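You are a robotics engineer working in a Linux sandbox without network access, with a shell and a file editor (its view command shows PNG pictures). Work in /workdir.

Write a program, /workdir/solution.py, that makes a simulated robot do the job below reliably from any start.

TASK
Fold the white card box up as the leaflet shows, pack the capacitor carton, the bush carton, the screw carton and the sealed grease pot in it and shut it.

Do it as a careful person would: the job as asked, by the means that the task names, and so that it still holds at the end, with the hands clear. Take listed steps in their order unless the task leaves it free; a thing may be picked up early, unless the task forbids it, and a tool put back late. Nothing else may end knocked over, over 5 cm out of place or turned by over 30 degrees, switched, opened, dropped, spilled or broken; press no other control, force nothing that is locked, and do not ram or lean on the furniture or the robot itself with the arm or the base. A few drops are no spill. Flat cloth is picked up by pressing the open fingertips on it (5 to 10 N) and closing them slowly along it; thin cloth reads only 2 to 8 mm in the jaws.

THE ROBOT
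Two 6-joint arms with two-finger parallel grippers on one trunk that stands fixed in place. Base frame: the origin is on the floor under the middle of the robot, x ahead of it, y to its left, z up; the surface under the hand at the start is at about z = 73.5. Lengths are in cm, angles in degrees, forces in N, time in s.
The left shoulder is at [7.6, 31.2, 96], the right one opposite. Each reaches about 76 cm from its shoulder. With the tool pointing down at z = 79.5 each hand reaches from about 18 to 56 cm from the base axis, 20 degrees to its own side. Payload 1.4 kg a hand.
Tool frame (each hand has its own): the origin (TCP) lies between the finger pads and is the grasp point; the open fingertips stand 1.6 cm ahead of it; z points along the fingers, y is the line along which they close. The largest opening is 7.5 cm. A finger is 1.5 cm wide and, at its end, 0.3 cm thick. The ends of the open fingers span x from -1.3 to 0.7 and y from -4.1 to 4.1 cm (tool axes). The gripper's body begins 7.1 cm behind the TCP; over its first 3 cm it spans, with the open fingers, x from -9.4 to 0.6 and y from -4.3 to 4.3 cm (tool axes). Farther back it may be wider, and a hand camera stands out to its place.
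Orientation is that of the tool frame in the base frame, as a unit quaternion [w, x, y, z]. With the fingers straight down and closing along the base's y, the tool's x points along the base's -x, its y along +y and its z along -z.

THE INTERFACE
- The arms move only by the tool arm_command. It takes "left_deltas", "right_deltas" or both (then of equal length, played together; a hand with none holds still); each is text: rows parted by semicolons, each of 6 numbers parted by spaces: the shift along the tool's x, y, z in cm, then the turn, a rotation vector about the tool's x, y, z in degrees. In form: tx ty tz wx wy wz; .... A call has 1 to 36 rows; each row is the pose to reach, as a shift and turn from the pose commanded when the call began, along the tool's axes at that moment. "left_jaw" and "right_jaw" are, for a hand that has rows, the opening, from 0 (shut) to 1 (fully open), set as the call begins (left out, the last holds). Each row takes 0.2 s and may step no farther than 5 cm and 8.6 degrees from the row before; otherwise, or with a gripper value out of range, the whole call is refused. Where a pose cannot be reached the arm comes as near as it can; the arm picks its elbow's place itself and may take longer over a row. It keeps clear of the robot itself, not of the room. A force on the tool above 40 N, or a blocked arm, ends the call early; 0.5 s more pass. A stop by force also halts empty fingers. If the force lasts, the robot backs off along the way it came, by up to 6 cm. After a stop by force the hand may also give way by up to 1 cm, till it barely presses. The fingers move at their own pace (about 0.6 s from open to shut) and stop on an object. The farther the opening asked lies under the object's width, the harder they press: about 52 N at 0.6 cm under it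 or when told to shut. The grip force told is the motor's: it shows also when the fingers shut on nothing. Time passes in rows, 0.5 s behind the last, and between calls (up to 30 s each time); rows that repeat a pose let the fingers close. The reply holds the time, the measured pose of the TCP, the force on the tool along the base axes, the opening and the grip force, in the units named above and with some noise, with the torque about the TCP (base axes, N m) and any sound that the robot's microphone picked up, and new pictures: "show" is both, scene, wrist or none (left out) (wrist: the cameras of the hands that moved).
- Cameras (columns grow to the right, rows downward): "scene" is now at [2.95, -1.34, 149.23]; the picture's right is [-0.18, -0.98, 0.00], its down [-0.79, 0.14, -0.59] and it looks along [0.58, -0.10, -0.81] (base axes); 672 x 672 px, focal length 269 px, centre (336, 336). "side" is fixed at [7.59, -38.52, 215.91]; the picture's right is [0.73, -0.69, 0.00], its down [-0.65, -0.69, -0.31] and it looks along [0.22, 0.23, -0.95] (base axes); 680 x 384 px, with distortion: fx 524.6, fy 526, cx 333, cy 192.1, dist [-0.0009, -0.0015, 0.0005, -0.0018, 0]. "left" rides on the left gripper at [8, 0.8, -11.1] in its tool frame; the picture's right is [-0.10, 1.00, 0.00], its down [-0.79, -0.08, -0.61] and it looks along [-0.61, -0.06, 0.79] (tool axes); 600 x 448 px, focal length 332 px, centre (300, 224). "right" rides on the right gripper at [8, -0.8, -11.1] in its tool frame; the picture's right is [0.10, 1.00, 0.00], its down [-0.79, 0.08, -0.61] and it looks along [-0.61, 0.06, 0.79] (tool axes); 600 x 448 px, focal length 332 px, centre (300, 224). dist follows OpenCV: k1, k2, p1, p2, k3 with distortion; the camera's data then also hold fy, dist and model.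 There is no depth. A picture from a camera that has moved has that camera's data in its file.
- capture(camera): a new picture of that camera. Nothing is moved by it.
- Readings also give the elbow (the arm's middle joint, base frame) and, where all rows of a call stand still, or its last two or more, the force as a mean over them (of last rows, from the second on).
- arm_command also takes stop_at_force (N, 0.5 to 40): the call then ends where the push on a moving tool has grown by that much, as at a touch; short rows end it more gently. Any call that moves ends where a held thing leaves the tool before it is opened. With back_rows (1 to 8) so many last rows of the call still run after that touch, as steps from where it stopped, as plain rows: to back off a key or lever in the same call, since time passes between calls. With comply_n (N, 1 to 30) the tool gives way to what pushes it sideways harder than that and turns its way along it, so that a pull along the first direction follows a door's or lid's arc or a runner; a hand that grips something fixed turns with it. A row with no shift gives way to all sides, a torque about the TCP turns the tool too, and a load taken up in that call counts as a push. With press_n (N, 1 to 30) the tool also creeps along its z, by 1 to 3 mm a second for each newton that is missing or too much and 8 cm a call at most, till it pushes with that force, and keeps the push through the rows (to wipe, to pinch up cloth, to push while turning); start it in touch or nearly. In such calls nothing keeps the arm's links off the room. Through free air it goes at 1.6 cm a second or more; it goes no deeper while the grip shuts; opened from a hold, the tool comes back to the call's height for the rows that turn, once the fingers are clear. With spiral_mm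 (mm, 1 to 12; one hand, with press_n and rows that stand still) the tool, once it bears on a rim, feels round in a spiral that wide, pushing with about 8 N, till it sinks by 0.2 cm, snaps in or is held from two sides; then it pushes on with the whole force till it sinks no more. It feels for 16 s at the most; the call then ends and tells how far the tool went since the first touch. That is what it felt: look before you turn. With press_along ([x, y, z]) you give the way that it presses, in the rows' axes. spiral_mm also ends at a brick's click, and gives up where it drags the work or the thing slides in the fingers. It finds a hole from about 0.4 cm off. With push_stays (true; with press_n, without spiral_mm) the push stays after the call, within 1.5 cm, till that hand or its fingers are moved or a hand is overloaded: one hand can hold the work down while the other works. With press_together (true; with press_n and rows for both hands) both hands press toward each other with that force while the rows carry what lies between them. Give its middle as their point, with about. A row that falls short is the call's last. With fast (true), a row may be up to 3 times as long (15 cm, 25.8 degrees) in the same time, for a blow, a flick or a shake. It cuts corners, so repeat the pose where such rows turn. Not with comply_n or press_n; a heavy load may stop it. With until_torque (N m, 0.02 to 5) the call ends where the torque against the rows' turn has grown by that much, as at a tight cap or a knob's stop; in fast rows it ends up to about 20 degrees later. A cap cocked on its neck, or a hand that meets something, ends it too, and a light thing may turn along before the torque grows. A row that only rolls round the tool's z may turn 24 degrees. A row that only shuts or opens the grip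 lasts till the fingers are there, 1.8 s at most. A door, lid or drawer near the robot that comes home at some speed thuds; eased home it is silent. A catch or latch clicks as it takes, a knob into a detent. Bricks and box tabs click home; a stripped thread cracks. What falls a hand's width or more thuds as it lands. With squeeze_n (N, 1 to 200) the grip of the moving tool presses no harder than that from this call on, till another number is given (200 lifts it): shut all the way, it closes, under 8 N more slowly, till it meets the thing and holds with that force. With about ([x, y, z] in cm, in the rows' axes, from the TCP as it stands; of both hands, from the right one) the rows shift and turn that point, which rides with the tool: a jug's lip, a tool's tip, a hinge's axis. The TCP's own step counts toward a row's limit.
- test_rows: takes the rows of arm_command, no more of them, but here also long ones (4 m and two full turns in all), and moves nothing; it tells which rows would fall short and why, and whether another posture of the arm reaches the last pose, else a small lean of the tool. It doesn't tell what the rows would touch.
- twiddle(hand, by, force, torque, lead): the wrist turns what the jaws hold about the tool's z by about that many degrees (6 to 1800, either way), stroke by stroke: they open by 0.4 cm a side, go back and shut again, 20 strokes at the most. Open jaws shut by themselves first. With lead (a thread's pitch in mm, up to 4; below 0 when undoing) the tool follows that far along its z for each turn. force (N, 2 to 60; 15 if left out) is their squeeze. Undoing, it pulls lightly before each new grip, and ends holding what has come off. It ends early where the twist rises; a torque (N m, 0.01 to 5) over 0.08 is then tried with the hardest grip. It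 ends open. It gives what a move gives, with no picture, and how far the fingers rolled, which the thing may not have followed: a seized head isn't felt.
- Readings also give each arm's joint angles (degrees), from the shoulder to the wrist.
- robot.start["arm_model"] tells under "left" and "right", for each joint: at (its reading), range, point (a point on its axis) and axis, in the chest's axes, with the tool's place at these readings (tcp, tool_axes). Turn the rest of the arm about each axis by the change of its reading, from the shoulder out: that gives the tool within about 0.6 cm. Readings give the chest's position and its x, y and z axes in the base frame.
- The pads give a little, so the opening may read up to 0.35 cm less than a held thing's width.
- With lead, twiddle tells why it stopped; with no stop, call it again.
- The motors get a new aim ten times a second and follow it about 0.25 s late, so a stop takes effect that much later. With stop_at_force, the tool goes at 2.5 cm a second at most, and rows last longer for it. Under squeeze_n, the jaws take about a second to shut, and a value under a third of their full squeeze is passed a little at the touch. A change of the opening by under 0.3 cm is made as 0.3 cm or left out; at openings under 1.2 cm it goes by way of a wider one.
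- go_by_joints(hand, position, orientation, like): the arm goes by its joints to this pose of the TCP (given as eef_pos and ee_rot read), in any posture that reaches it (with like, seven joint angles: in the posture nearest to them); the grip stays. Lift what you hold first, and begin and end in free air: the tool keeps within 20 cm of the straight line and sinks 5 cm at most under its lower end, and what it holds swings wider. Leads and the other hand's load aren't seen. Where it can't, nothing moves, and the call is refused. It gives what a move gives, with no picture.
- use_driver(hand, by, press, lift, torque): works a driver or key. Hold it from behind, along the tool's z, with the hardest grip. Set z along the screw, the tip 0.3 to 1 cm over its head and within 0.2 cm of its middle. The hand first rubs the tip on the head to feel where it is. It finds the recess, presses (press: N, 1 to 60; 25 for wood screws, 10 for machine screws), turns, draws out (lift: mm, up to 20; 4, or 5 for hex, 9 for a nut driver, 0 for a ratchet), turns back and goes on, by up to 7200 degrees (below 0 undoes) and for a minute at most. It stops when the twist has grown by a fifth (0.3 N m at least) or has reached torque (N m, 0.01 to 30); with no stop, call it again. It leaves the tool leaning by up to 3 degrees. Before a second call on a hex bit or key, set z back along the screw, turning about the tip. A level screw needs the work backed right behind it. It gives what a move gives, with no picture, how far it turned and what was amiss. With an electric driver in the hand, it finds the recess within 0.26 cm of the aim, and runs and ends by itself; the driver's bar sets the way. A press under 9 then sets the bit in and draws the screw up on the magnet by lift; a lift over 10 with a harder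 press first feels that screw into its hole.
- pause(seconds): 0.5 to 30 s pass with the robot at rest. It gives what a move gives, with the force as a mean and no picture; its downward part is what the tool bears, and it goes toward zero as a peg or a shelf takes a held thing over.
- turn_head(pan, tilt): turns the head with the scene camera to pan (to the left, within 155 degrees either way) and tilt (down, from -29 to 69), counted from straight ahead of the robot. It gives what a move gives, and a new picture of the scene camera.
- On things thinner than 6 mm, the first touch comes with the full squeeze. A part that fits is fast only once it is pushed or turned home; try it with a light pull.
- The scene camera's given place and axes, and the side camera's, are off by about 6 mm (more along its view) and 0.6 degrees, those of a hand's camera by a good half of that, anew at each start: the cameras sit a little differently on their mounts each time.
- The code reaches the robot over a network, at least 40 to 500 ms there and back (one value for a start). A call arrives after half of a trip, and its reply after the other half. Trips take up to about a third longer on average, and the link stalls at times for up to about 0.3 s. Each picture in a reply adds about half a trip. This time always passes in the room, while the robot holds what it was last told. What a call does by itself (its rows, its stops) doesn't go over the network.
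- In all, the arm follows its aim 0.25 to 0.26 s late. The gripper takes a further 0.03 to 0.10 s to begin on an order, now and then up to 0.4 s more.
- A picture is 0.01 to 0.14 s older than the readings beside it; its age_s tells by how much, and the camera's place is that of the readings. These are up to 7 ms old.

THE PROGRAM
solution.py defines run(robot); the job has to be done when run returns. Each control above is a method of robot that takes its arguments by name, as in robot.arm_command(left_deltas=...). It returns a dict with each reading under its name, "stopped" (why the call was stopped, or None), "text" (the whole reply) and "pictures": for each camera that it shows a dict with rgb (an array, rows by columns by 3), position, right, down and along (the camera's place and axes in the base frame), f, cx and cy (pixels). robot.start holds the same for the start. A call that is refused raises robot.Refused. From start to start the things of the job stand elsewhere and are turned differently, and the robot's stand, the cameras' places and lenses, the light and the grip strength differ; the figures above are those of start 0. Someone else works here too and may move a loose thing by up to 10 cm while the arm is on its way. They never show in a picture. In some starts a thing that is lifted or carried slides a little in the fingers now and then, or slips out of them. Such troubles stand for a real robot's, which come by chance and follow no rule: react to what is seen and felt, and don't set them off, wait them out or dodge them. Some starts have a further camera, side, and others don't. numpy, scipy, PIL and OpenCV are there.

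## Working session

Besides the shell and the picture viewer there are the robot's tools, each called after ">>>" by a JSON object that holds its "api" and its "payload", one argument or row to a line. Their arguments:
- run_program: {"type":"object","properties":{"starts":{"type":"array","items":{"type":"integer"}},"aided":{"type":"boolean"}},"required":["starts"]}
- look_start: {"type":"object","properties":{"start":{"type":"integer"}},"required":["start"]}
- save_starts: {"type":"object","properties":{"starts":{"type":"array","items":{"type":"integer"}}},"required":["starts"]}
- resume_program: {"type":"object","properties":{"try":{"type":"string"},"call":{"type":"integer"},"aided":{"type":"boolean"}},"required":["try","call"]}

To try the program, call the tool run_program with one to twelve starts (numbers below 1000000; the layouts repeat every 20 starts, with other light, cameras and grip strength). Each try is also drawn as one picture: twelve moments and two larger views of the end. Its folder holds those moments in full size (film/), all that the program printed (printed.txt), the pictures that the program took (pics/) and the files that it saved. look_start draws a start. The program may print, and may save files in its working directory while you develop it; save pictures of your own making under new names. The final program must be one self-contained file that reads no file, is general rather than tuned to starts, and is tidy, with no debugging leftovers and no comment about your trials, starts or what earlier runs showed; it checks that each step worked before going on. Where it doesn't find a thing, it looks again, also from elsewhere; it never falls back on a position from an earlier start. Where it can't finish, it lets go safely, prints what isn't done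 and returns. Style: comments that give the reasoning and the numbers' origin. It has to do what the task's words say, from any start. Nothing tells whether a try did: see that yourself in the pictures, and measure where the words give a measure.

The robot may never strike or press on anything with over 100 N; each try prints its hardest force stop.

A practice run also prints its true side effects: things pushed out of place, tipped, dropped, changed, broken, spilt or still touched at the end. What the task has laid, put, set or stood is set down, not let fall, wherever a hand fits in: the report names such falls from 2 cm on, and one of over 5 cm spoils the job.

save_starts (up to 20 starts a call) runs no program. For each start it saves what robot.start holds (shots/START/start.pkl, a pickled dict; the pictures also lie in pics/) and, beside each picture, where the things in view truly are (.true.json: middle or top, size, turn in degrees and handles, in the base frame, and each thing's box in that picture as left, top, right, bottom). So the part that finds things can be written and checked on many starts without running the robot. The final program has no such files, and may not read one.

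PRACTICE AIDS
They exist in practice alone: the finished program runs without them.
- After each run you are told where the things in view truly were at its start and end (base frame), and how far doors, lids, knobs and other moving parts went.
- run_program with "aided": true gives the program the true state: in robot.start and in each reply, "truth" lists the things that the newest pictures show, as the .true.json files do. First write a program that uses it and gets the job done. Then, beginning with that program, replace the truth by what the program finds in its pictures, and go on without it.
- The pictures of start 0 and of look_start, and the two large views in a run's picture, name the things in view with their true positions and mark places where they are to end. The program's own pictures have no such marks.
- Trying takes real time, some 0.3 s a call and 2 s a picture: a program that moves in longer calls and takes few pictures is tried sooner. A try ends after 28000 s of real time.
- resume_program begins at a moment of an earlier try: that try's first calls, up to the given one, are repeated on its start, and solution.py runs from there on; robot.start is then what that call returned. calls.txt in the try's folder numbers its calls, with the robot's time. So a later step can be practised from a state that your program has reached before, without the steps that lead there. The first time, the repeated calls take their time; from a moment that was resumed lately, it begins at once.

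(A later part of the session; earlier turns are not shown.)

```bash
cd /workdir; cat src/j_pack.py src/m_run.py src/z_dev.py
```

```text
# ---------------------------------------------------------------------------------------------------------------------
# Packing
# ---------------------------------------------------------------------------------------------------------------------

# Size in cm, colour and place in the box. With a = log(R/G) and b = log(G/B), wood, card and the robot all lie in the band
# |a - b| < 0.2 from (-0.1, -0.1) to (0.4, 0.45), whatever the light; each test is positive only well off that band.
# The places leave 2 cm behind the front wall for the flap and 1.5 cm beside the side walls for the wings.
ITEMS = {'capacitor carton': (V(5.6, 4, 2.2), lambda a, b: np.minimum(-a - b - .35, -b - .15), V(3.9, -2.5, T)),
         'bush carton': (V(4.8, 3.4, 2), lambda a, b: np.minimum(b - a - .35, b - .55), V(4.2, 4.1, T)),
         'screw carton': (V(4.4, 3, 1.8), lambda a, b: np.minimum(a - b - .35, a - .52), V(-4.2, -2.8, T)),
         'sealed grease pot': (V(4, 4, 2.1), lambda a, b: np.minimum(b - a - .27, np.minimum(-a - .06, b)), V(-3.2, 3.2, T))}
BOARD = 1.2                                                 # thickness of the board on which the things lie
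BOX_CORNERS = np.array([(x, y, z) for x in (-.5, .5) for y in (-.5, .5) for z in (0, 1)])
POT_LID = np.array([(*(p / 2), z) for p in ROUND for z in (.68, 1)])     # only the pot's lid is green


class Sighting:
    """A thing's foot (base frame), its turn, its size as it lies, and by how many cm its outline missed the model's."""

    def __init__(self, foot, yaw, size, misfit):
        self.foot, self.yaw, self.size, self.misfit = foot, yaw, size, misfit

    def in_box_frame(self, cell):
        origin, B = cell.box()
        return B.T @ (self.foot - origin), B.T @ rot(Z, self.yaw)


def fit_outline(pic, eye, axes, pixels, shape, size, level):
    """Compares how far a patch of colour reaches in 24 directions with the model's outline, at each turn of the model."""
    reach = (pixels @ ROUND.T).max(0)
    yaws = np.arange(0, 180, 2.)
    models = Rotation.from_euler('z', yaws[:, None], degrees=True).as_matrix() @ (shape * size).T
    middle = (pixels.max(0) + pixels.min(0)) / 2
    for _ in range(4):
        ray = axes @ V(*((middle - pic.c) / pic.f), 1)
        depth = (TABLE + level + size[2] / 2 - eye[2]) / min(ray[2], -.05)
        foot = eye + depth * ray - Z * size[2] / 2
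        error = reach - (pic.pixels((models.transpose(0, 2, 1) + foot - eye) @ axes) @ ROUND.T).max(1)
        shift = error @ ROUND * 2 / len(ROUND)
        error -= shift @ ROUND.T
        blur = np.clip(error.mean(1, keepdims=True), -2.5, 0)          # blur eats up to 2.5 pixels off a patch
        misfit = np.sqrt(((error - .85 * blur) ** 2).mean(1)) * depth / pic.f
        best = misfit.argmin()
        middle = middle + shift[best]
    return Sighting(foot, yaws[best], size, misfit[best])


def spot_item(pic, eye, axes, name, level_at):
    """The patch in a picture that best matches a thing, or None. A carton that has fallen may lie on any face."""
    size, colour, _ = ITEMS[name]
    light = np.log(cv2.GaussianBlur(pic.rgb.astype('f'), (0, 0), 1) + 6)
    mask = (colour(light[..., 0] - light[..., 1], light[..., 1] - light[..., 2]) > 0).astype(np.uint8)
    scale = pic.f / (eye[2] - TABLE)                        # pixels per cm, at most
    mask = cv2.morphologyEx(mask, cv2.MORPH_OPEN, np.ones((3, 3) if scale > 6 else (1, 1)))
    # The white label cuts the colour in two, so parts within 2 cm of each other belong together.
    count, groups, stats, _ = cv2.connectedComponentsWithStats(cv2.dilate(mask, np.ones((int(scale) * 2 + 1,) * 2)))
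    shapes = [(POT_LID, size)] if 'pot' in name else [(BOX_CORNERS, size[list(k)]) for k in ((0, 1, 2), (0, 2, 1), (1, 2, 0))]
    found = []
    for group in 1 + np.argsort(-stats[1:, cv2.CC_STAT_AREA])[:4]:
        pixels = cv2.convexHull(np.argwhere(mask & (groups == group))[:, ::-1].astype(np.int32))[:, 0].astype(float)
        level = level_at(fit_outline(pic, eye, axes, pixels, *shapes[0], BOARD / 2).foot)
        fits = [fit_outline(pic, eye, axes, pixels, *shape, level) for shape in shapes]
        best = min(fits, key=lambda s: s.misfit + .12 * (s is not fits[0]))
        if best.misfit < 1.6 and 12 < best.foot[0] < 78 and abs(best.foot[1]) < 55:
            found.append(best)
    return min(found, key=lambda s: s.misfit, default=None)


def waist(name):
    """Points on and inside a thing's outline at half its height, for a size of 1."""
    square = np.array([(x, y, .5) for x in (-.5, 0, .5) for y in (-.5, 0, .5)])
    return square / np.c_[np.maximum(2 * np.hypot(*square.T[:2]), 1)[:, None] * (1, 1), np.ones(9)] if 'pot' in name else square


def finger_points(gap):
    """Points on the outside of both fingers and under the camera, from the fingertips, in tool axes."""
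    z = np.arange(1.6, -6, -.8)
    flare, thick = (np.interp(-z, [-f[0] for f in FINGER], [f[k] for f in FINGER]) for k in (1, 2))
    points = [np.c_[.7 + (flare - .7) * part, side * (gap / 2 + thick * (1 - .7 * part)), z]
              for side in (-1, 1) for part in np.linspace(0, 1, 7)]
    return np.vstack(points + [[(x, y, -9.5) for x in np.arange(6, 10.1, .8) for y in np.arange(-2.4, 2.5, .8)]]) - TIP


class Packer:
    """Finds the four things with the cameras and sets them into the box with the left hand."""
    HAND, GRIP_HEIGHT, CARRY_HEIGHT = 'left', .6, 8.5      # fingertips over a thing's foot; over the table, to clear the walls
    SQUEEZE = 8                                             # N: ample for things of under 100 g, and gentle on a carton

    def __init__(self, cell):
        self.cell, self.known = cell, {}
        self.avoid, self.misses = [], 0                     # hand poses that have failed on the present thing; empty grasps

    def level_at(self, foot):
        """What a thing stands on. Shaded parts of the board are missing from the map, so near it counts as on it."""
        origin, B = self.cell.box()
        if np.all(abs(B.T @ (foot - origin))[:2] < (9, 8.3)):
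            return T
        return BOARD if self.cell.table.room_at(foot[:2]) < 7 else 0

    def look(self, camera):
        """Notes all things that a new picture shows, and returns them."""
        pic = self.cell.picture(camera)
        eye, axes = self.cell.camera(camera, pic)
        seen = {}
        for name in ITEMS:
            new, old = spot_item(pic, eye, axes, name, self.level_at), self.known.get(name)
            # A thing half hidden by a finger or by glare only bears out a clearer sighting at the same place.
            if new and old and new.misfit > max(old.misfit, .2) and np.linalg.norm(new.foot - old.foot) < 1 + min(2 * new.misfit, 1.6):
                seen[name] = old
            elif new and new.misfit < .8:
                seen[name] = new
        self.known.update(seen)
        print(self.cell.n, camera, self.cell.items(seen)) #D
        return seen

    def look_at(self, point, height, roll=0):
        origin, B = self.cell.box()
        above = B.T @ (V(*point[:2], TABLE + height) - origin)
        self.cell.travel(self.HAND, self.cell.upright(self.HAND, above, roll=roll), height=10, gap=OPEN)
        return self.look(self.HAND)

    def search(self, name):
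        """Looks where the thing was last seen, then with the head, then over the table's left half and the box."""
        if name in self.known and name in self.look_at(self.known[name].foot, 10):
            return
        park(self.cell, self.HAND)
        if name in self.look('scene') and name in self.look_at(self.known[name].foot, 10):
            return
        for point, roll in (((45, 18), 0), (self.cell.x[BOX], 0), ((55, 5), 30), ((33, 8), -30), ((50, 35), 0), ((33, 32), 30)):
            if name in self.look_at(point, 22, roll):
                return
        raise Trouble('the %s is nowhere to be seen' % name)

    def clearance(self, points, name):
        """How far points (box frame) stay from the box's walls and from the other things."""
        low = points[points[:, 2] < 6.2]
        room = [abs((abs(low[:, :2]) - (9.15, 8.4)).max(1)).min() - .45]
        for other, s in self.known.items():
            foot, R = s.in_box_frame(self.cell)
            if other != name:
                room.append((abs((low - foot - Z * s.size[2] / 2) @ R) - s.size / 2).max(1).min())
        return min(room)

    def plan(self, name):
        """The grasp and the pose in the box that leave most room for the fingers and the joints. The thing stays level,
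        so the hand has the same slant in both."""
        cell, s = self.cell, self.known[name]
        foot, R = s.in_box_frame(cell)

        def worth(pose, points):
            reach = min(margin(self.HAND, *cell.world(Pose(pose.tip + height * Z, pose.R))) for height in (0, 7))
            room = self.clearance(pose.tip + points @ pose.R.T, name) if reach > -5 else -3
            return min(reach, 12) / 12 + min(room, .9, 4 * room)

        options = {}
        for side in range(0, 360, 30 if 'pot' in name else 90):
            width = s.size[1 if side % 180 == 0 else 0]
            for slant in (5, 15, 22, 29, 36):                # the slant keeps the finger's flare above the walls
                tilt = frame(-Z - np.tan(np.radians(slant)) * X, X)
                grasp = Pose(foot + Z * self.GRIP_HEIGHT, R @ rot(Z, side) @ tilt)
                tried = sum(np.linalg.norm(turn_between(grasp.R, Q)) < 20 for Q in self.avoid)
                value = worth(grasp, finger_points(min(width + 2.4, OPEN))) - .1 * width - .01 * abs(slant - 15) - .8 * tried
                options.setdefault(slant, []).append((value, width, grasp, tilt))
        plans = []
        for value, width, grasp, tilt in [o for some in options.values() for o in sorted(some, key=lambda o: -o[0])[:2]]:
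            body = (waist(name) * s.size - Z * self.GRIP_HEIGHT) @ R.T @ grasp.R
            points = np.vstack([finger_points(width + 1.2), body])
            for owner, (_, _, place) in ITEMS.items():
                for yaw in range(-180, 180, 15):
                    drop = Pose(place + Z * (self.GRIP_HEIGHT + .1), rot(Z, yaw) @ tilt)
                    plans.append((value + worth(drop, points) - .6 * (owner != name), width, grasp, drop))
        print('   plan %.2f w%.1f slant %.0f' % (lambda p: (p[0], p[1], np.degrees(np.arccos(-p[2].R[2, 2]))))(max(plans, key=lambda p: p[0])), max(plans, key=lambda p: p[0])[3].tip[:2]) #D
        return max(plans, key=lambda p: p[0])[1:]

    def pick(self, name):
        """Returns the grasp and where to set the thing down, or None if the jaws didn't get it."""
        cell, hand = self.cell, self.HAND
        for last_try in (False, False, False, True):        # till the look from just above bears the plan out
            before = self.known[name]
            width, grasp, drop = self.plan(name)
            gap = min(width + 2.4, OPEN)
            cell.travel(hand, Pose(grasp.tip - 7 * grasp.R[:, 2], grasp.R), height=self.CARRY_HEIGHT, gap=OPEN, squeeze_n=30)
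            if name not in self.look(hand):                 # it has been moved, or glare hides it from this side
                self.avoid.append(grasp.R)
                return None
            s = self.known[name]
            turned = 0 if 'pot' in name else (s.yaw - before.yaw + 90) % 180 - 90
            same = np.linalg.norm(s.foot - before.foot) < 1.5 and abs(turned) < 12 and np.all(s.size == before.size)
            if last_try or same and s.misfit < .3:
                break
        tip = s.in_box_frame(cell)[0] + Z * self.GRIP_HEIGHT
        lower = BOARD * (self.misses % 2)                   # after an empty grasp: the thing may lie beside the board
        grasp = Pose(V(*tip[:2], max(tip[2] - lower, self.GRIP_HEIGHT)), rot(Z, turned) @ grasp.R)
        above = Pose(grasp.tip - 3.5 * grasp.R[:, 2], grasp.R)
        if cell.move(hand, above, above, gap=gap) and cell.move(hand, grasp, step=1.2):
            cell.move(hand, *[grasp] * 7, gap=0, squeeze_n=self.SQUEEZE)
        print(cell.n, 'grasp', name, width, cell.gap(hand), cell.last[hand + '_gripper_force'], cell.force(hand)) #D
        if abs(cell.gap(hand) + .15 - width) < .5:
            return grasp, drop
        self.avoid.append(grasp.R)
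        self.misses += 1
        self.release()
        return None

    def release(self):
        cell, here = self.cell, self.cell.pose(self.HAND)
        cell.laden = None
        cell.move(self.HAND, *[here] * 4, gap=cell.gap(self.HAND) + 1.3, squeeze_n=30)
        cell.move(self.HAND, Pose(V(*here.tip[:2], max(here.tip[2], self.CARRY_HEIGHT)), here.R), step=2)
        cell.settle(self.HAND)

    def lower_to(self, pose):
        """Brings the held thing down gently. Tells whether it is still held and near enough to the ground to be let go."""
        cell, hand = self.cell, self.HAND
        if cell.move(hand, Pose(pose.tip + 1.2 * Z, pose.R), step=2, holding=True):
            cell.move(hand, pose, step=.6, holding=True)
        return cell.gap(hand) > 1.2 and cell.pose(hand).tip[2] < pose.tip[2] + 1.3

    def set_down(self, name, grasp, drop):
        """Carries the thing over the walls and lets go of it on the box's floor; failing that, back where it was."""
        cell, hand = self.cell, self.HAND
        cell.laden, source = hand, cell.world(grasp)
        try:
            approach(cell, hand, lambda: Pose(V(*drop.tip[:2], self.CARRY_HEIGHT), drop.R), height=self.CARRY_HEIGHT, holding=True)
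            down = self.lower_to(drop)
        except Trouble as trouble:
            print(cell.n, 'set_down:', trouble) #D
            down = False
        print(cell.n, 'drop', name, down, cell.gap(hand), cell.force(hand), cell.pose(hand).tip - drop.tip) #D
        if down:
            self.known[name] = Sighting(cell.world(Pose(V(*drop.tip[:2], T), drop.R))[0], 0, self.known[name].size, .2)
        elif cell.gap(hand) > 1.2:
            grasp = cell.local(*source)
            cell.travel(hand, Pose(grasp.tip + 4 * Z, grasp.R), height=self.CARRY_HEIGHT)
            self.lower_to(grasp)
        self.release()

    def is_packed(self, name):
        """Last seen on the box's floor, out of the way of the flap and the wings."""
        s = self.known[name]
        foot, R = s.in_box_frame(self.cell)
        return np.all(abs((foot + waist(name) * s.size @ R.T)[:, :2] - (0, .6)) < (8.2, 7.6))

    def pack(self, name):
        """A thing that slipped out or was moved is picked up again wherever it lies."""
        self.avoid, self.misses = [], 0
        for _ in range(9):
            self.search(name)
            if self.is_packed(name):
                return
            held = self.pick(name)
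            if held:
                self.set_down(name, *held)
        raise Trouble('the %s could not be put into the box' % name)


# ---------------------------------------------------------------------------------------------------------------------
# The job
# ---------------------------------------------------------------------------------------------------------------------

def pack_all(cell):
    """Ends with a look at all four things together, since one may have been pushed while the next was set down."""
    to_packing_place(cell, 2.5)
    packer = Packer(cell)
    for name in ITEMS:
        packer.pack(name)
    seen = packer.look_at(cell.x[BOX], 13)
    for name in ITEMS:
        if name not in seen or not packer.is_packed(name):
            packer.pack(name)


STEPS = (('finding the card', survey), ('the side walls', fold_side_walls), ('the ears', fold_ears), ('the front wall', fold_front),
         ('creasing the wings and the flap', crease_lid), ('the back wall', raise_back), ('packing', pack_all), ('shutting the lid', shut_box))


def retreat(cell):
    """Leaves both hands clear of the work, as far as they can still move."""
    for hand in HANDS:
        try:
            park(cell, hand)
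        except Trouble as trouble:
            print(trouble)


def run(robot):
    cell = Cell(robot)
    first = cell.begin() #D
    for done, (name, step) in enumerate(STEPS):
        if done < first: continue #D
        for attempt in range(3):
            try:
                cell.mark(name) #D
                if attempt and done:
                    relocate(cell, 'right')
                step(cell)
                break
            except (Trouble, np.linalg.LinAlgError) as trouble:
                print('Trouble with %s: %s' % (name, trouble))
                let_go(cell)
                if attempt >= TRIES - 1: return #D
        else:
            retreat(cell)
            print('Not done:', ', '.join(name for name, _ in STEPS[done:]))
            return
    retreat(cell)
    print('The box is folded, packed and shut.')
import pickle, builtins, os, zlib
np.set_printoptions(precision=2, suppress=True, linewidth=200)
_log = open('log.txt', 'w')
def print(*a): builtins.print(*a, file=_log, flush=True)
TRUE = {'left side': 'far', 'right side': 'near', 'left front ear': 'far front', 'left back ear': 'far back', 'right front ear': 'near front', 'right back ear': 'near back',
        'front wall': 'front', 'wall top': 'top', 'inner wall': 'inner', 'back wall': 'back', 'lid': 'lid', 'left lid wing': 'far wing', 'right lid wing': 'near wing'}
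short = lambda n: ''.join(w[0] for w in n.split()) if ' ' in n else n
_Cell = Cell
class Cell(_Cell):
    def __init__(s, robot):
        _Cell.__init__(s, robot); s.n = 0; s.true = {}; s.tbox = None; s.things = {}; s.note(robot.start); s.rec = []; s.seen = {}; s.share = 0; s.flog = open('forces.txt', 'w')
    def note(s, o):
        t = o.get('truth')
        if isinstance(t, dict): t = t.get('things', t)
        for x in t or []:
            n = x['name'].replace('white card box', '').strip(); s.things[n] = x
            if n == '': s.tbox = V(*x['centre'][:2], x['yaw'])
            if 'now' in x: s.true[TRUE.get(n, 'flap' if 'flap' in n else n)] = x['now']
        if 'inner' in [TRUE.get(x['name'].replace('white card box', '').strip()) for x in t or []]: s.true['inner'] += s.true.get('top', 0)
    def call(s, name, **a):
        o = _Cell.call(s, name, **a); s.n += 1; s.note(o)
        if name == 'arm_command':
            h = 'left' if 'left_deltas' in a else 'right'
            s.flog.write('%d %s tip %s F %s gap %.2f grip %.0f\n' % (s.n, h[0], s.pose(h).tip, s.force(h).round(), s.gap(h), o[h + '_gripper_force'])); s.flog.flush()
        extra = [l[:200] for l in o['text'].split('\n') if any(k in l for k in ('reach', 'sound', 'heard', 'click', 'thud'))]
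        if extra or o.get('stopped'): print('   !', s.n, (o.get('stopped') or '')[:90], extra)
        if 'passed its limit' in (o.get('stopped') or '') and 'stop_at_force' not in a:
            s.stops = getattr(s, 'stops', 0) + 1
            if s.stops > getattr(s, 'allow', 1): raise SystemExit
        return o
    def debug(s, pic, scene):
        im = pic.rgb.copy(); im[..., 2][pic.free == 0] = 110; f = find_edges(pic, *scene, 4)
        if f is not None:
            for p, e in zip(f[2], abs(f[4]).min(1)): cv2.circle(im, tuple(int(v) for v in np.round(p)), 1, (0, 255, 0) if e < 1.5 else (255, 0, 0), -1)
        cv2.putText(im, str(s.n), (5, 440), 0, .8, (0, 255, 255), 2)
        cv2.imwrite('v%03d.jpg' % s.n, im[..., ::-1])
    def look(s, hand, fold=None, guesses=(), pic=None):
        pic = pic or s.picture(hand)
        pickle.dump(dict(hand=hand, fold=fold, guesses=guesses, x=s.x, P=s.P, shift=s.shift, true=s.true, tbox=s.tbox, last={k: v for k, v in s.last.items() if k not in ('pictures', 'truth')},
                         pic=dict(rgb=cv2.imencode('.png', pic.rgb)[1], f=pic.f, cx=pic.c[0] + .5, cy=pic.c[1] + .5, position=pic.pos, right=pic.axes[:, 0], down=pic.axes[:, 1], along=pic.axes[:, 2])), open('s%03d.pkl' % s.n, 'wb'))
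        p = _Cell.look(s, hand, fold, guesses, pic); s.keep()
        return p
    def keep(s):
        if s.table: open('table.z', 'wb').write(zlib.compress(pickle.dumps((s.table.edge, np.minimum(s.table.clearance * 10, 60).astype(np.uint8)))))
        pickle.dump((s.x, s.P, s.shift, s.aim), open('k%03d.pkl' % s.n, 'wb'))
    def load(s):
        s.x, s.P, s.shift, s.aim = pickle.loads(KEPT); s.n = RESUME
        if len(s.x) < UNKNOWNS: s.x = np.r_[s.x, np.zeros(6)]; s.P = np.pad(s.P, (0, 6)) + np.diag([0] * 35 + [.01] * 6)
        if TABLEMAP:
            s.table = TableMap.__new__(TableMap); s.table.edge, c = pickle.loads(zlib.decompress(TABLEMAP)); s.table.clearance = c / 10
    def state(s, only=None):
        out = ['%s %.0f/%s' % (short(n), s.fold(n), '%.0f' % s.true[n] if n in s.true else '?') for n in HINGES if n == only or abs(s.fold(n) - s.true.get(n, s.fold(n))) > 3 or not only and abs(s.fold(n)) > 1.5]
        e = s.x[BOX] - s.tbox if s.tbox is not None else s.x[BOX].copy(); e[2] = (e[2] + 180) % 360 - 180
        return '[%s] boxerr %.1f %.1f %.1f m%d' % (' '.join(out), *e, sum(g for g, _ in s.seen.values()))
    def items(s, seen):
        out = []
        for n, k in seen.items():
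            t = s.things.get(n)
            out.append('%s m%.2f z%.1f%s' % (n[:3], k.misfit, k.foot[2] - TABLE, '' if k.size[2] == ITEMS[n][0][2] else '!') + (' e%.1f,%.1f,%.0f' % (*(k.foot - t['centre'])[:2], 0 if 'pot' in n else (k.yaw - t['yaw'] + 90) % 180 - 90) if t else ' at %s' % k.foot[:2]))
        return ' | '.join(out)
    def from_truth(s):
        s.x[BOX] = s.tbox; s.loosen(.1, .3)
        for n, a in s.true.items():
            if n in HINGES: s.expect(n, a, 1 if abs(a) > 1 else .05)
    def begin(s):
        s.allow = 15
        if 'RESUME' not in globals(): return 0
        s.load(); s.calibrated = dict.fromkeys(HANDS, True)
        return FIRST
    def mark(s, name):
        s.keep(); print('=====', s.n, name, s.state())
TRIES = 2
```

```bash
cd /workdir; cat src/h_ears.py src/i_front.py
```

```text
# ---------------------------------------------------------------------------------------------------------------------
# Leaflet steps 2 and 3: side walls and ears
# ---------------------------------------------------------------------------------------------------------------------

WING_PLACE = V(42, -20, 180)                                # here the right wrist can lean over both wings and the far wall
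FRONT_PLACE = V(40.7, -19.5, 180)                           # here the right hand reaches all four ears, and the left the front


def fold_side_walls(cell):
    """A wall has to be bent to about 160 degrees to rest nearly upright. The first one also becomes the handle by which
    the card is turned, for the near wall is within the wrist's reach only with the card turned to about 165 degrees."""
    park(cell, 'left')
    calibrate(cell, 'right')
    if not cell.calibrated['left'] and not is_standing(cell):   # the flat card gives the fingertips a white ground
        place(cell, WING_PLACE)
        park(cell, 'right')
        calibrate(cell, 'left')
        park(cell, 'left')
    for wall, spot in (('far', WING_PLACE), ('near', V(44, -18, 165))):
        if cell.fold(wall) < 75:
            pinch_up(cell, wall, 82, 162, spot)


def pin(cell, hand, pose, force):
    """Holds the card down on the table with the shut fingers."""
    approach(cell, hand, lambda: Pose(pose.tip + 8 * Z, pose.R), gap=0)
    cell.move(hand, Pose(pose.tip + 2.5 * Z, pose.R))
    press(cell, hand, pose, force)
    print(cell.n, 'pin', hand, cell.force(hand), cell.pose(hand).tip) #D


def unpin(cell, hand, pose):
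    cell.move(hand, Pose(pose.tip, pose.R, -Z * 4), Pose(pose.tip + Z * 2, pose.R), step=.8)


def fold_ear(cell, wall, end, hand='right'):
    """One finger sweeps the ear round from outside. Then the jaws take ear and wall between them and squeeze the ear
    to about 160 degrees, from where it springs back to a right angle."""
    name = wall + ' ' + end
    out, along = CREASES[wall][1], (-Y if end == 'front' else Y)
    gap, slant, first = (4, .36, -24) if end == 'front' else (6, 0, -38)   # in front, the other hand leaves less room
    R = frame(-Z + slant * along, -along)

    def pose(finger, angle, radius, height, hinge=9.4):
        """The inner (1) or outer (-1) fingertip at that angle and radius from the ear's crease."""
        tip = (out * (hinge - radius * sin(angle) - finger * gap / 2) + Z * height
               + along * (8.33 + radius * cos(angle) + slant * max(3.5 - height, 0)))
        return cell.eased(hand, Pose(tip, R), 8)

    def sweep(*poses, **options):
        if not cell.move(hand, *poses, **options):
            raise Trouble('the hand was held up at the %s ear' % name)

    cell.travel(hand, pose(1, first, 5.4, 7.5), height=8, gap=gap, squeeze_n=15)
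    cell.loosen(.2, .5)
    cell.look(hand)
    if cell.fold(name) < 45:
        sweep(pose(1, first, 5.4, 1.1), *[pose(1, angle, 4.6 - angle / 200, 1.1) for angle in np.linspace(0, 105, 10)],
              pose(1, 90, 4.4, 1.5), pose(1, 50, 4.6, 2), pose(1, 40, 4.8, 7.5), step=1.5)
        cell.expect(name, 55, 8)
    gap = 6
    last = pose(-1, 135, 4, 2.6, 9.15)
    sweep(pose(-1, 18, 4.6, 7.5, 9.7), *[pose(-1, angle, 4.2, 2.6, 9.7) for angle in range(18, 110, 18)], last, gap=gap, step=2)
    cell.move(hand, *[last] * 5, gap=1.4 if end == 'front' else 1.1)
    cell.move(hand, *[last] * 4, pose(-1, 135, 4, 5.5, 9.15), pose(-1, 100, 3, 8, 9.15), gap=gap)
    cell.expect(wall, cell.fold(wall), 4)
    cell.expect(name, 88, 8)


def fold_ears(cell):
    """The left hand holds the card down, at the end away from the ears that the right one works on."""
    holds = {'back': Pose(V(2, -7.2, T), frame(-Z + .5 * Y, X)), 'front': Pose(V(3, -18, T), frame(-Z + .9 * Y, X))}
    park(cell, 'left')
    for attempt in range(3):
        todo = {end: [wall for wall in ('near', 'far') if cell.fold(wall + ' ' + end) < 80] for end in holds}
        if not any(todo.values()):
            return
        place(cell, FRONT_PLACE, [(1.5, -22.5)])
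        for end in filter(todo.get, holds):
            cell.travel('right', cell.upright('right', V(0, 16, 10)), height=10)
            pin(cell, 'left', holds[end], 20)
            for wall in todo[end]:
                fold_ear(cell, wall, end)
            cell.travel('right', cell.upright('right', V(0, 16, 10)), height=10)
            unpin(cell, 'left', holds[end])
        park(cell, 'left')
        for ear in [wall + ' ' + end for end in holds for wall in todo[end]]:
            measure(cell, ear, cell.fold(ear))
    if min(cell.fold(name) for name in HINGES if name.endswith((' front', ' back'))) < 70:
        raise Trouble('an ear does not stay in')


# ---------------------------------------------------------------------------------------------------------------------
# Leaflet steps 4 to 6: the front wall is rolled over the ears
# ---------------------------------------------------------------------------------------------------------------------

FLOOR_PIN = Pose(V(3.3, 2, T), frame(-Z - .42 * Y, X))      # leans back from the left hand, its flare clear of the back ears


def square_wall(cell, wall, hand='right'):
    """A crease rests anywhere within 3.5 degrees of its set, so a wall that was last pushed upright stays 7 degrees steeper.
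    That matters: under 78 degrees, the ear's corner jams the inner wall."""
    *_, side, slant = best_wall_grip(cell, hand, [(wall, 91)], [cell.x])
    above, grip = wall_grip(wall, 86, side, slant, 4.5), wall_grip(wall, 91, side, slant)
    approach(cell, hand, lambda: above, height=9, gap=4, squeeze_n=15)
    cell.move(hand, grip, step=1.5)
    cell.move(hand, *[grip] * 4, gap=0)
    cell.move(hand, *[grip] * 4, above, gap=3.5, step=1.5)
    cell.loosen(.3, 1)
    cell.expect(wall, 83, 3)


def strip(front, top, inner, along):
    """The point so far down the inner wall, on its outer face, with the three creases at these angles."""
    point = V(0, -8.65, T / 2)
    for length, angle in ((5.32, front), (.67, front + top), (along, front + top + inner)):
        point = point + length * V(0, -cos(angle), sin(angle))
    return point - T / 2 * V(0, sin(angle), cos(angle))


def leaning(lead, lean, gap=0):
    """The leading finger's tip at a point, the hand leaning out of the box."""
    return Pose(lead + 2 * X - V(0, cos(lean), sin(lean)) * gap / 2, rot(X, lean) @ frame(-Z - .5 * X, X))


def say(cell, t, hand='left'): #D
    cell.picture(hand); p = cell.pose(hand); y = p.R[:, 1] * np.sign(p.R[1, 1]) #D
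    print(cell.n, t, 'lead', (p.tip + y * cell.gap(hand) / 2)[1:], 'g', cell.gap(hand), cell.force(hand).round(), ' '.join('%s %.0f' % (short(n), cell.true.get(n, -1)) for n in ('front', 'top', 'inner', 'near', 'far', 'near front', 'far front'))) #D
    cell.keep() #D


def raise_front(cell, hand='left'):
    """Takes the hooked inner wall and lifts the front wall by it, so that it rests high enough for a finger to get under it."""
    def holding(front, slope, along=2.2):
        return leaning(strip(front, 3, slope - front - 3, along) + T / 2 * V(0, sin(slope), cos(slope)), 90 - slope)

    cell.travel(hand, holding(0, cell.fold('inner'), 8), gap=2.4, squeeze_n=30)
    cell.loosen(.2, .5)
    cell.look(hand)
    say(cell, 'hover') #D
    hook, push = cell.fold('inner'), V(0, 0, 3)
    cell.move(hand, holding(0, hook, 6.5), holding(0, hook), step=1.5)
    cell.move(hand, *[holding(0, hook)] * 5, gap=0)
    for front in (12, 24, 36, 48, 58, 66, 73, 73):
        push = cell.follow(hand, holding(front, min(hook + front, 88)), push)
    say(cell, 'up') #D
    cell.move(hand, holding(58, 88), *[holding(36, 85)] * 3, step=1)
    cell.move(hand, *[holding(36, 85)] * 3, holding(36, 85, 8), gap=3)
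    cell.settle(hand)
    cell.expect('front', 36, 6)
    say(cell, 'let go') #D


def roll_front(cell, hand='left'):
    """The leading finger pushes the inner wall over the ears and down inside, while the other one keeps the front wall up.
    The front wall must stay short of upright till the inner wall is past the ears, or it would push them flat."""
    push = V(0, 1, 0)

    def go(pose, gap=None, tries=3):
        nonlocal push
        for _ in range(tries):
            push = cell.follow(hand, pose, push, gap)
            if np.linalg.norm((cell.pose(hand).tip - pose.tip)[1:]) < .25:
                break

    # The steps: the front wall's angle, that of the top and the inner wall together, the hand's lean, the play in the jaws.
    if cell.fold('inner') < 80:
        cell.move(hand, leaning(V(0, -18, 11), 30, 5.3), *[leaning(V(0, -16.5, 6.8), 40, 5.3)] * 2, gap=5.3, squeeze_n=30)
        for creases, lean in (((38, 4, 54), 40), ((52, 6, 62), 40), ((64, 7, 68), 33), ((72, 7, 73), 25)):
            go(leaning(strip(*creases, 3.6), lean, 5.3), tries=2)
        top, steps = 9, [(74, 90, 16, .6), (75, 102, 9, .4)]
    else:                                                   # it has been rolled before and has sprung back half way
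        cell.travel(hand, leaning(V(0, -13, 12), 38, OPEN), gap=OPEN, squeeze_n=30)
        cell.move(hand, leaning(V(0, -10, 8.2), 38, OPEN), step=1.5)
        top, steps = 27, [(52, 94, 38, .5), (64, 94, 30, .2), (74, 96, 20, .2), (75, 104, 12, .2)]
    say(cell, 'roll') #D
    for front, hook, lean, play in steps + [(76, 114, 4, .4), (80, 126, 2, .3), (85, 138, 0, .1), (88, 152, 0, .1)]:
        top = max(top, hook - 127)                          # past 127 degrees it is the top's crease that gives
        lead = strip(front, top, hook - top, min(hook / 24, 4.3))
        gap = ((lead[1] + 8.65) * sin(front) + (lead[2] - T / 2) * cos(front) + T / 2) / sin(front + lean) + play
        go(leaning(lead, lean, gap), gap)
        say(cell, '%d %d %s' % (front, hook, push.round())) #D
        if cell.force(hand)[2] > 30:
            raise Trouble('the inner wall jams on an ear')


def close_walls(cell, hand='left'):
    """Squeezes the inner wall flat against the ears, and eases off so that the hand comes to rest without a load."""
    grip = leaning(V(0, -7.85, 2), 0, .95)
    for _ in range(3):
        cell.move(hand, *[grip] * 4, gap=0, squeeze_n=40)
        if cell.gap(hand) < 1.1:                            # front wall, ear and inner wall together are 0.95 cm thick
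            break
    say(cell, 'shut') #D
    cell.move(hand, *[grip] * 4, gap=1.25)
    cell.settle(hand)
    cell.move(hand, grip, grip)


def press_home(cell):
    """The right hand presses the wall's top down with the level flare of its fingers. The left one holds the walls
    together, and eases and squeezes in turn so that the two tabs slip into their slots. Tells whether both clicked."""
    for name, angle in (('front', 90), ('top', 80), ('inner', 180), ('near', 89), ('far', 89), ('near front', 90), ('far front', 90)):
        cell.expect(name, angle, 1)
    hold = leaning(V(2.2, -7.85, 1.3), 0, .95)
    ridge = Pose(V(-6.2, -9.2, 5.8), frame(-Z - .75 * Y - .1 * X, -Y))
    cell.move('left', hold, hold, step=.5)
    unpin(cell, 'right', FLOOR_PIN)
    cell.move('right', Pose(FLOOR_PIN.tip + 8 * Z, FLOOR_PIN.R), Pose(V(-6, 3, 10), frame(-Z - .5 * Y - .1 * X, X - Y)),
              Pose(V(-6, 1, 10), ridge.R), Pose(ridge.tip + 2 * Z, ridge.R))
    cell.settle('right')
    cell.move('right', ridge, step=.7)
    for attempt in range(10):
        cell.move('left', *[hold] * 4, gap=0, squeeze_n=(10, 14, 8, 20)[attempt % 4])
        ridge = press(cell, 'right', ridge, min(27 + 2 * attempt, 32))
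        too_close = 'other arm' in cell.last['text']
        say(cell, 'pressed %d %s %s' % (cell.clicks, cell.pose('right').tip, cell.force('right').round())) #D
        cell.move('left', *[hold] * 4, gap=1.3, squeeze_n=30)
        say(cell, 'eased %d' % cell.clicks) #D
        if cell.clicks >= 2:
            break
        if too_close and hold.tip[0] < 5:                   # the robot keeps its hands apart, so they move apart along the wall
            hold, ridge = Pose(hold.tip + X, hold.R), Pose(ridge.tip - .3 * X, ridge.R)
            cell.move('left', hold, hold, step=.5)
            cell.move('right', Pose(ridge.tip + 2 * Z, ridge.R), ridge, step=1)
    cell.move('right', Pose(ridge.tip, ridge.R, -4 * Z), Pose(ridge.tip + 3 * Z, ridge.R), Pose(V(-6.5, 1, 10), ridge.R))
    cell.move('left', *[hold] * 3, Pose(hold.tip + V(1, 0, 7.7), hold.R), gap=4)
    say(cell, 'open') #D
    return cell.clicks >= 2


def fold_front(cell):
    """The inner wall is first creased into a hook on the table. Unhooked, it would be the front wall's crease that gives
    under the push, till the ears are flattened."""
    park(cell, 'left')
    if cell.fold('front') > 25:                             # a try that failed has left it flat, hooked, sprung back or nearly home
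        cell.travel('right', cell.upright('right', V(4, -7, 13)), gap=OPEN)
        cell.recognise('right', ('front', 'top', 'inner'), ((0, 2, 48), (38, 4, 52), (42, 15, 75), (50, 28, 100), (88, 65, 178)))
    flat, rolled_in = cell.fold('front') < 25, cell.fold('inner') > 150
    if flat:
        pinch_up(cell, 'inner', 44, 98, FRONT_PLACE)
    place(cell, FRONT_PLACE, slack=1.5)
    for wall in () if rolled_in else ('far', 'near'):
        square_wall(cell, wall)
    pin(cell, 'right', FLOOR_PIN, 22)
    print(cell.n, cell.state()) #D
    if flat:
        raise_front(cell)
    if rolled_in:
        cell.travel('left', leaning(V(0, -6, 8), 0, 4.5), gap=4.5)
        cell.move('left', leaning(V(0, -6, 2), 0, 4.5), step=1.5)
    else:
        roll_front(cell)
    close_walls(cell)
    if not press_home(cell):
        raise Trouble('the tabs did not click')
```

```bash
cd /workdir; cat src/k_lid.py; cat replay.py; cat log.sh r.sh
```

```text
# ---------------------------------------------------------------------------------------------------------------------
# Leaflet steps 7 to 9: back wall, wings, flap and lid
# ---------------------------------------------------------------------------------------------------------------------

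def heading(angle):
    """The direction in which a panel of the lid's chain points when the creases before it add up to that angle."""
    return V(0, cos(angle), sin(angle))


def lid_point(back, lid, along, out=0):
    """The point so far along the lid and so far off its outer face."""
    return V(0, 8.65, T / 2) + 5.25 * heading(back) + along * heading(back + lid) + (out + T / 2) * heading(back + lid - 90)


def front_pose(point, lean=0):
    """The left hand's pose for work on the front wall and the flap: jaws across the wall, leaning out of the box."""
    return Pose(point + 1.5 * X, rot(X, lean) @ frame(-Z - .5 * X, X))


SIDE_VIEW = front_pose(V(6.5, -13, 11), 25)                 # the left camera sees the edges of wing and flap from here
ASTRIDE = 1.7                                               # the opening with which the jaws slide freely on the front wall


def pushing(back, lid, along=15, clear=0, gap=0):
    """The right hand's leading finger behind the lid. While the lid is flatter than the finger, its side bears on the lid's end."""
    out = .3 + (16.45 - along) * np.tan(np.radians(max(0, 52 - back - lid)))
    return Pose(lid_point(back, lid, along, out + clear) + 1.5 * X + heading(-45) * gap / 2, frame(-Z - Y - .8 * X, X))


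def tell(cell, t, cam='scene'): #D
    cell.picture(cam); cell.keep() #D
    print(cell.n, t, 'R', cell.pose('right').tip[1:], cell.force('right').round(), 'L', cell.pose('left').tip[1:], cell.force('left').round(), 'box', (cell.tbox - cell.x[BOX])[:2], #D
          ' '.join('%s %.0f' % (short(n), cell.true.get(n, -1)) for n in ('back', 'lid', 'flap', 'near wing', 'far wing'))) #D


def crease_lid(cell):
    """Wings and flap are creased while the table still backs the lid. The wings have to rest upright to enter the box.
    The flap is left at about 55 degrees, for it is its spring against the front wall that holds the lid shut."""
    park(cell, 'left')
    for name, enough, goal in (('far wing', 86, 166), ('near wing', 86, 166), ('flap', 45, 108)):
        pinch_up(cell, name, enough, goal, WING_PLACE)


def hold_front(cell):
    """The box weighs far less than it takes to bend its back crease, so the left hand clamps it."""
    approach(cell, 'left', lambda: front_pose(V(0, -8.33, 8)), height=10, gap=3.5, squeeze_n=30)
    grip = front_pose(V(0, -8.33, 2.5))
    cell.move('left', grip, step=1.5)
    cell.move('left', *[grip] * 5, gap=0)
    if not .5 < cell.gap('left') < 1.3:
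        raise Trouble('the left hand has missed the front wall')


def lift_lid(cell):
    """Lifts the lid by its flap as far as the arm reaches. It then rests high enough for a finger to get behind it."""
    flap = cell.fold('flap')

    def grip(total, off=0):
        lid = min(total / 5, 11)                            # the lid's own crease gives a little
        tip = lid_point(total - lid, lid, 16.4, -T / 2) + (1.3 + off) * heading(total + flap) - X
        return Pose(tip, frame(-heading(total + flap) - .35 * X, X))

    cell.travel('right', grip(0, 5.5), gap=3, squeeze_n=15)
    cell.loosen(.2, .5)
    cell.look('right')
    cell.move('right', grip(0), step=1.5)
    cell.move('right', *[grip(0)] * 5, gap=0)
    peak = max([total for total in range(60, 81, 5) if cell.margin('right', grip(total)) > 2], default=60)
    cell.move('right', *[grip(total) for total in range(5, peak + 1, 5)])
    cell.move('right', *[grip(total) for total in range(peak - 5, 24, -5)])
    cell.move('right', *[grip(25)] * 3, grip(25, 6), gap=4)
    cell.settle('right')
    cell.expect('back', 21, 6)
    cell.expect('lid', 0, 2)


def outside_lid(back, lid=0):
    """A place behind the lid and beyond the arc of its flap."""
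    return Pose(lid_point(back, lid, 21.5, 2) + 1.5 * X, pushing(0, 0).R)


def get_behind(cell):
    """Measures how the back wall and the lid rest, and takes the shut right fingers behind the lid."""
    height = max(23, card_points(cell.angles())[:, 2].max() + 3)
    cell.travel('right', cell.upright('right', V(3, 18, height)), height=height, gap=0)
    cell.expect('back', cell.fold('back'), 6)
    found = cell.look('right', 'back', range(0, 61, 15))
    print(cell.n, 'behind', found, cell.state()) #D
    back, lid = cell.fold('back'), cell.fold('lid')
    if back + lid < 14:
        raise Trouble('the lid has not come up')
    cell.travel('right', outside_lid(back, lid), height=outside_lid(back, lid).tip[2] + 7)
    cell.move('right', pushing(back, lid, clear=1.2), step=2)


def sweep_lid(cell):
    """Pushes the lid up to 66 degrees. Its own crease takes a seventh of the angle."""
    angles = np.linspace(cell.fold('back') + cell.fold('lid'), 66, 7)
    cell.move('right', *[pushing(angle * 6 / 7, angle / 7) for angle in angles], step=2)


def to_packing_place(cell, slack):
    """The left hand reaches all of the box's floor only while the box's middle is within 51 cm of that arm's base.
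    The right wrist needs room to 56 cm behind that middle."""
    park(cell, 'left')
    x = max(39, cell.table.edge + 6.5)
    place(cell, V(x, 30 - np.sqrt(50.8 ** 2 - (x - 6) ** 2), 183), [(0, 56)], slack=slack)
    park(cell, 'right')


def raise_back(cell):
    """Creases the back wall upright. It springs back half way, which leaves the box open for packing."""
    to_packing_place(cell, 1)
    hold_front(cell)
    if cell.fold('back') < 14:
        lift_lid(cell)
    get_behind(cell)
    sweep_lid(cell)
    way = [pushing(*step) for step in ((66, 9, 14), (74, 9, 11.5), (83, 8, 8.5))]
    cell.move('right', *way, way[-1], step=2)
    tell(cell, 'upright') #D
    cell.move('right', *way[::-1], pushing(56, 5), pushing(45, 0), pushing(40, 0, clear=1.2), outside_lid(40), step=2)
    cell.move('left', *[front_pose(V(0, -8.33, 2.5))] * 3, front_pose(V(0, -8.33, 8)), gap=2.6, step=1.5)
    cell.settle('left')
    cell.expect('back', 29, 5)
    cell.expect('lid', 0, 3)
    tell(cell, 'free') #D


def cornered(lid, behind):
    """The right hand's leading finger on the lid, and its other one so far behind the back wall."""
    return pushing(90, lid, (5.3 - behind) / sin(lid), gap=OPEN)


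def straddle(lean, height, off=0):
    """The left jaws astride the front wall, where they keep the box from sliding."""
    return front_pose(V(0, -8.83, height) + heading(lean) * ASTRIDE / 2 + heading(lean + 90) * off, lean)


def make_way(cell):
    """With the back wall nearly up, the push no longer lifts the box, so the left hand leans out of the flap's way."""
    cell.move('left', *[straddle(0, 2.5)] * 2, straddle(0, 4.3), straddle(18, 4.5), straddle(35, 4.6), *[straddle(48, 4.6)] * 2,
              gap=ASTRIDE, step=1, swing=5)
    tell(cell, 'guide') #D


def push_by_lid(cell):
    """The push moves down the lid as it goes, so that the back wall is upright before the wings come to the back ears."""
    sweep_lid(cell)
    cell.move('right', *[pushing(back, 10, along, gap=OPEN) for back, along in ((66, 14), (70, 13.5), (74, 12.5), (77, 11.5))],
              step=2, gap=OPEN)
    make_way(cell)
    cell.move('right', *[pushing(*step, gap=OPEN) for step in ((84, 10, 10.5), (90, 12, 10), (90, 19, 9.3), (90, 26, 8.5), (90, 33, 7.5))],
              *[cornered(lid, 1.2) for lid in (40, 48, 56)], cornered(62, .6), *[cornered(68, -.3)] * 2, step=.8)


def push_by_crease(cell):
    """A lid that has been bent before would fold too early under a push, so it is pushed just above its crease. One finger
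    then stays there and keeps the back wall up, while the jaws open and the other one slides out along the lid."""
    back, lid = cell.fold('back'), cell.fold('lid')
    cell.move('right', pushing(back, lid, 1.2, 1.2), *[pushing(angle, lid, 1.2) for angle in np.linspace(back, 68, 4)], step=2)
    make_way(cell)
    cell.move('right', pushing(80, lid + 4, 1.2), *[pushing(90, lid + 8, 1.2)] * 2, step=.8)
    tell(cell, 'wall up') #D
    for gap in np.linspace(1.5, OPEN, 5):
        cell.move('right', *[pushing(90, 46, gap + 1.2, gap=gap)] * 2, gap=gap)
    tell(cell, 'opened') #D
    cell.move('right', *[cornered(*step) for step in ((40, .5), (42, .7), (48, .6), (53, .2), (58, 0), (63, -.1), (68, -.3), (68, -.3))], step=.5)


def back_off(cell):
    """Takes the right hand away from behind the box."""
    here = cell.pose('right')
    cell.move('right', Pose(here.tip + V(0, 3, 3), here.R), Pose(here.tip + V(0, 8, 10), here.R), step=1.5)
    tell(cell, 'off') #D


def sprung_open(cell, reason):
    """Notes how the back wall and the lid rest once they are let go, and gives up this try."""
    cell.expect('back', 45, 6)
    cell.expect('lid', spring_back(cell.fold('lid')), 8)
    cell.expect('flap', 57, 6)
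    raise Trouble(reason)


def lower_lid(cell):
    """Brings the back wall up and the lid down to 66 degrees, where the push is steep enough for the table's friction
    to hold the box. The left hand then comes away and measures lid and flap."""
    get_behind(cell)
    (push_by_lid if cell.fold('lid') < 20 else push_by_crease)(cell)
    tell(cell, 'cornered') #D
    cell.expect('lid', 50, 8)
    if np.linalg.norm(cell.pose('right').tip - cornered(68, -.3).tip) < 1.5:       # the crease alone makes the hand lag by 0.3 cm
        cell.move('left', straddle(48, 4.6, 2), straddle(48, 4.6, 5), front_pose(V(1.5, -14, 10), 40), SIDE_VIEW, step=1.5)
        cell.expect('flap', cell.fold('flap'), 4)
        cell.recognise('left', ('back', 'lid'), ((90, 64), (78, 64), (90, 50)))
    tell(cell, 'seen') #D
    if cell.fold('back') < 83 or cell.fold('lid') < 54:
        back_off(cell)
        sprung_open(cell, 'the wings have not gone into the box')


def tucking(lid, flap, lean=15, depth=3.0, off=0):
    """One left fingertip on the lid and the other so far down the flap. Gives the pose and the opening."""
    angle = 88 + lid + flap                                 # pushed from the front, the back wall gives 2 degrees
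    on_flap = lid_point(88, lid, 16.45, -T / 2) + depth * heading(angle) + T / 2 * heading(angle - 90)
    gap = (lid_point(88, lid, 0) - on_flap) @ heading(lid - 2) / cos(lid - 2 - lean)
    return front_pose(on_flap + gap / 2 * heading(lean) + (.2 + off) * heading(lean + 90), lean), gap


def tuck_flap(cell):
    """The left jaws fork the lid's front edge, turn the flap in and bring it down behind the front wall. The flap needs
    93 degrees to clear the wall and loses its spring beyond 120, so it is aimed between them. The right hand backs the box."""
    lid, flap = cell.fold('lid'), cell.fold('flap')
    above = tucking(lid, flap, off=2.5)[0]
    cell.move('left', Pose(V(8, -13, above.tip[2] + 1), above.R), Pose(above.tip + Z, above.R), above, gap=5.2)
    cell.move('left', tucking(lid, flap)[0], tucking((lid + 70) / 2, flap + 10)[0], tucking(70, 76)[0], step=.7)
    cell.move('right', *[cornered(68, -.1)] * 2, step=.5)
    tell(cell, 'down') #D
    push, backstop, origin = V(0, 0, 0), cell.world(cell.pose('right'))[0], cell.x[:2].copy()
    for step in ((70, 86), (70, 96), (71, 104), (72, 108, 16), (74, 108, 18, 2.9), (77, 106, 21, 2.6), (80, 100, 24, 2.2)):
        pose, gap = tucking(*step)
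        for _ in range(2):
            push = cell.follow('left', pose, push, gap)
            cell.x[:2] = origin + (cell.world(cell.pose('right'))[0] - backstop)[:2]
        tell(cell, 'tuck %s' % (step[:2],), 'left') #D
    cell.move('left', *[on_lid(81)] * 2, gap=OPEN)
    press_lid(cell)
    back_off(cell)


def on_lid(lid, off=0):
    """The open left hand's inner fingertip on the lid, 3.5 cm from its front edge."""
    return front_pose(lid_point(88, lid, 13, .2 + off) - heading(15) * OPEN / 2, 15)


def press_lid(cell):
    cell.move('left', on_lid(86), *[on_lid(92)] * 2, step=.5)
    tell(cell, 'shut') #D
    cell.move('left', on_lid(92, 1), on_lid(92, 6), step=.7)
    cell.expect('back', 88, 2)
    cell.expect('lid', 92, 2)


def is_shut(cell):
    """A lid that has sprung open shows the things in the box, and one that is ajar shows the edges of its wing and flap."""
    cell.travel('left', SIDE_VIEW, height=11, gap=ASTRIDE)
    pic = cell.recognise('left', ('lid', 'flap'), ((92, 88), (82, 96), (74, 100)))
    sightings = [spot_item(pic, *cell.camera('left', pic), name, lambda foot: T) for name in ITEMS]
    print(cell.n, 'contents', [s and '%.2f %s' % (s.misfit, s.in_box_frame(cell)[0][:2]) for s in sightings]) #D
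    if any(s and s.misfit < .6 and np.all(abs(s.in_box_frame(cell)[0]) < 8) for s in sightings):
        sprung_open(cell, 'the lid has sprung open')
    return cell.fold('lid') > 86


def shut_box(cell):
    if cell.fold('lid') < 68:
        park(cell, 'right')
        hold_front(cell)
        lower_lid(cell)
        tuck_flap(cell)
    park(cell, 'right')
    for _ in range(2):
        if is_shut(cell):
            return
        cell.travel('left', on_lid(cell.fold('lid'), 2), height=11, gap=OPEN)
        press_lid(cell)
    raise Trouble('the lid does not stay down')
"""replay.py <run prefix> [calls...]: redo the looks of a run offline"""
import sys, glob, os, pickle
src = open('/workdir/lib2.py').read() + open('/workdir/src/z_dev.py').read().replace("_log = open('log.txt', 'w')", "_log = sys.stdout")
exec(src)
D = glob.glob('/workdir/runs/' + sys.argv[1] + '*')[0]; os.makedirs('/workdir/tmp/rp', exist_ok=True); os.chdir('/workdir/tmp/rp')
for f in glob.glob('v*.jpg'): os.remove(f)
class Rb: pass
def cell_at(f):
    d = pickle.load(open(f, 'rb')); r = Rb(); r.start = d['last']; c = Cell(r)
    c.x, c.P, c.shift, c.true, c.tbox = d['x'], d['P'], d['shift'], d['true'], d['tbox']; c.n = int(f[-7:-4])
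    if len(c.x) < UNKNOWNS: c.x = np.r_[c.x, np.zeros(6)]; c.P = np.pad(c.P, (0, 6)) + np.diag([0] * 35 + [.01] * 6)
    d['pic']['rgb'] = cv2.imdecode(d['pic']['rgb'], 1)
    return c, d, Picture(d['pic'])
if __name__ == '__main__':
    for f in sorted(glob.glob(D + '/s[0-9]*.pkl')):
        if len(sys.argv) > 2 and str(int(f[-7:-4])) not in sys.argv[2:]: continue
        c, d, pic = cell_at(f)
        ok = _Cell.look(c, d['hand'], d.get('fold'), d.get('guesses', ()), pic)
        print(c.n, d.get('fold'), ok, c.seen.get(d.get('fold')), c.state())
    sys.path.append('/workdir'); import dev
    dev.sheet(sorted(glob.glob('v*.jpg'))[:9], '/workdir/tmp/a.png', cols=3, scale=.7)
#!/bin/bash
# log.sh [run prefix]
if [ -n "$1" ]; then D=$(ls -d /workdir/runs/$1* | head -1); else D=$(/workdir/last.sh); fi
sed -E 's/ [a-z]+=-?0\b//g; s/ boxerr/ e/; s/; the commanded pose.*//; s/stopped in //' $D/log.txt | sed -E "s/hand out of reach, approached as far as the arm can/OOR/; s/the arm would //" | cut -c1-${W:-190} | awk "/^   !/{n++; if(n>3) next; print; next} {n=0; print}"
#!/bin/bash
# r.sh <run prefix> <call> files... : build a solution that resumes with the estimate kept at that call
cd /workdir; D=$(ls -d runs/$1*); N=$2; shift; shift
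python3 - <<P
import pickle
import os
open('tmp/kept.py','w').write('KEPT = %r\nRESUME = $N\nTABLEMAP = %r\n' % (open('$D/k%03d.pkl' % $N,'rb').read(), open('$D/table.z','rb').read() if os.path.exists('$D/table.z') else None))
P
./b.sh tmp/kept.py "$@"
```

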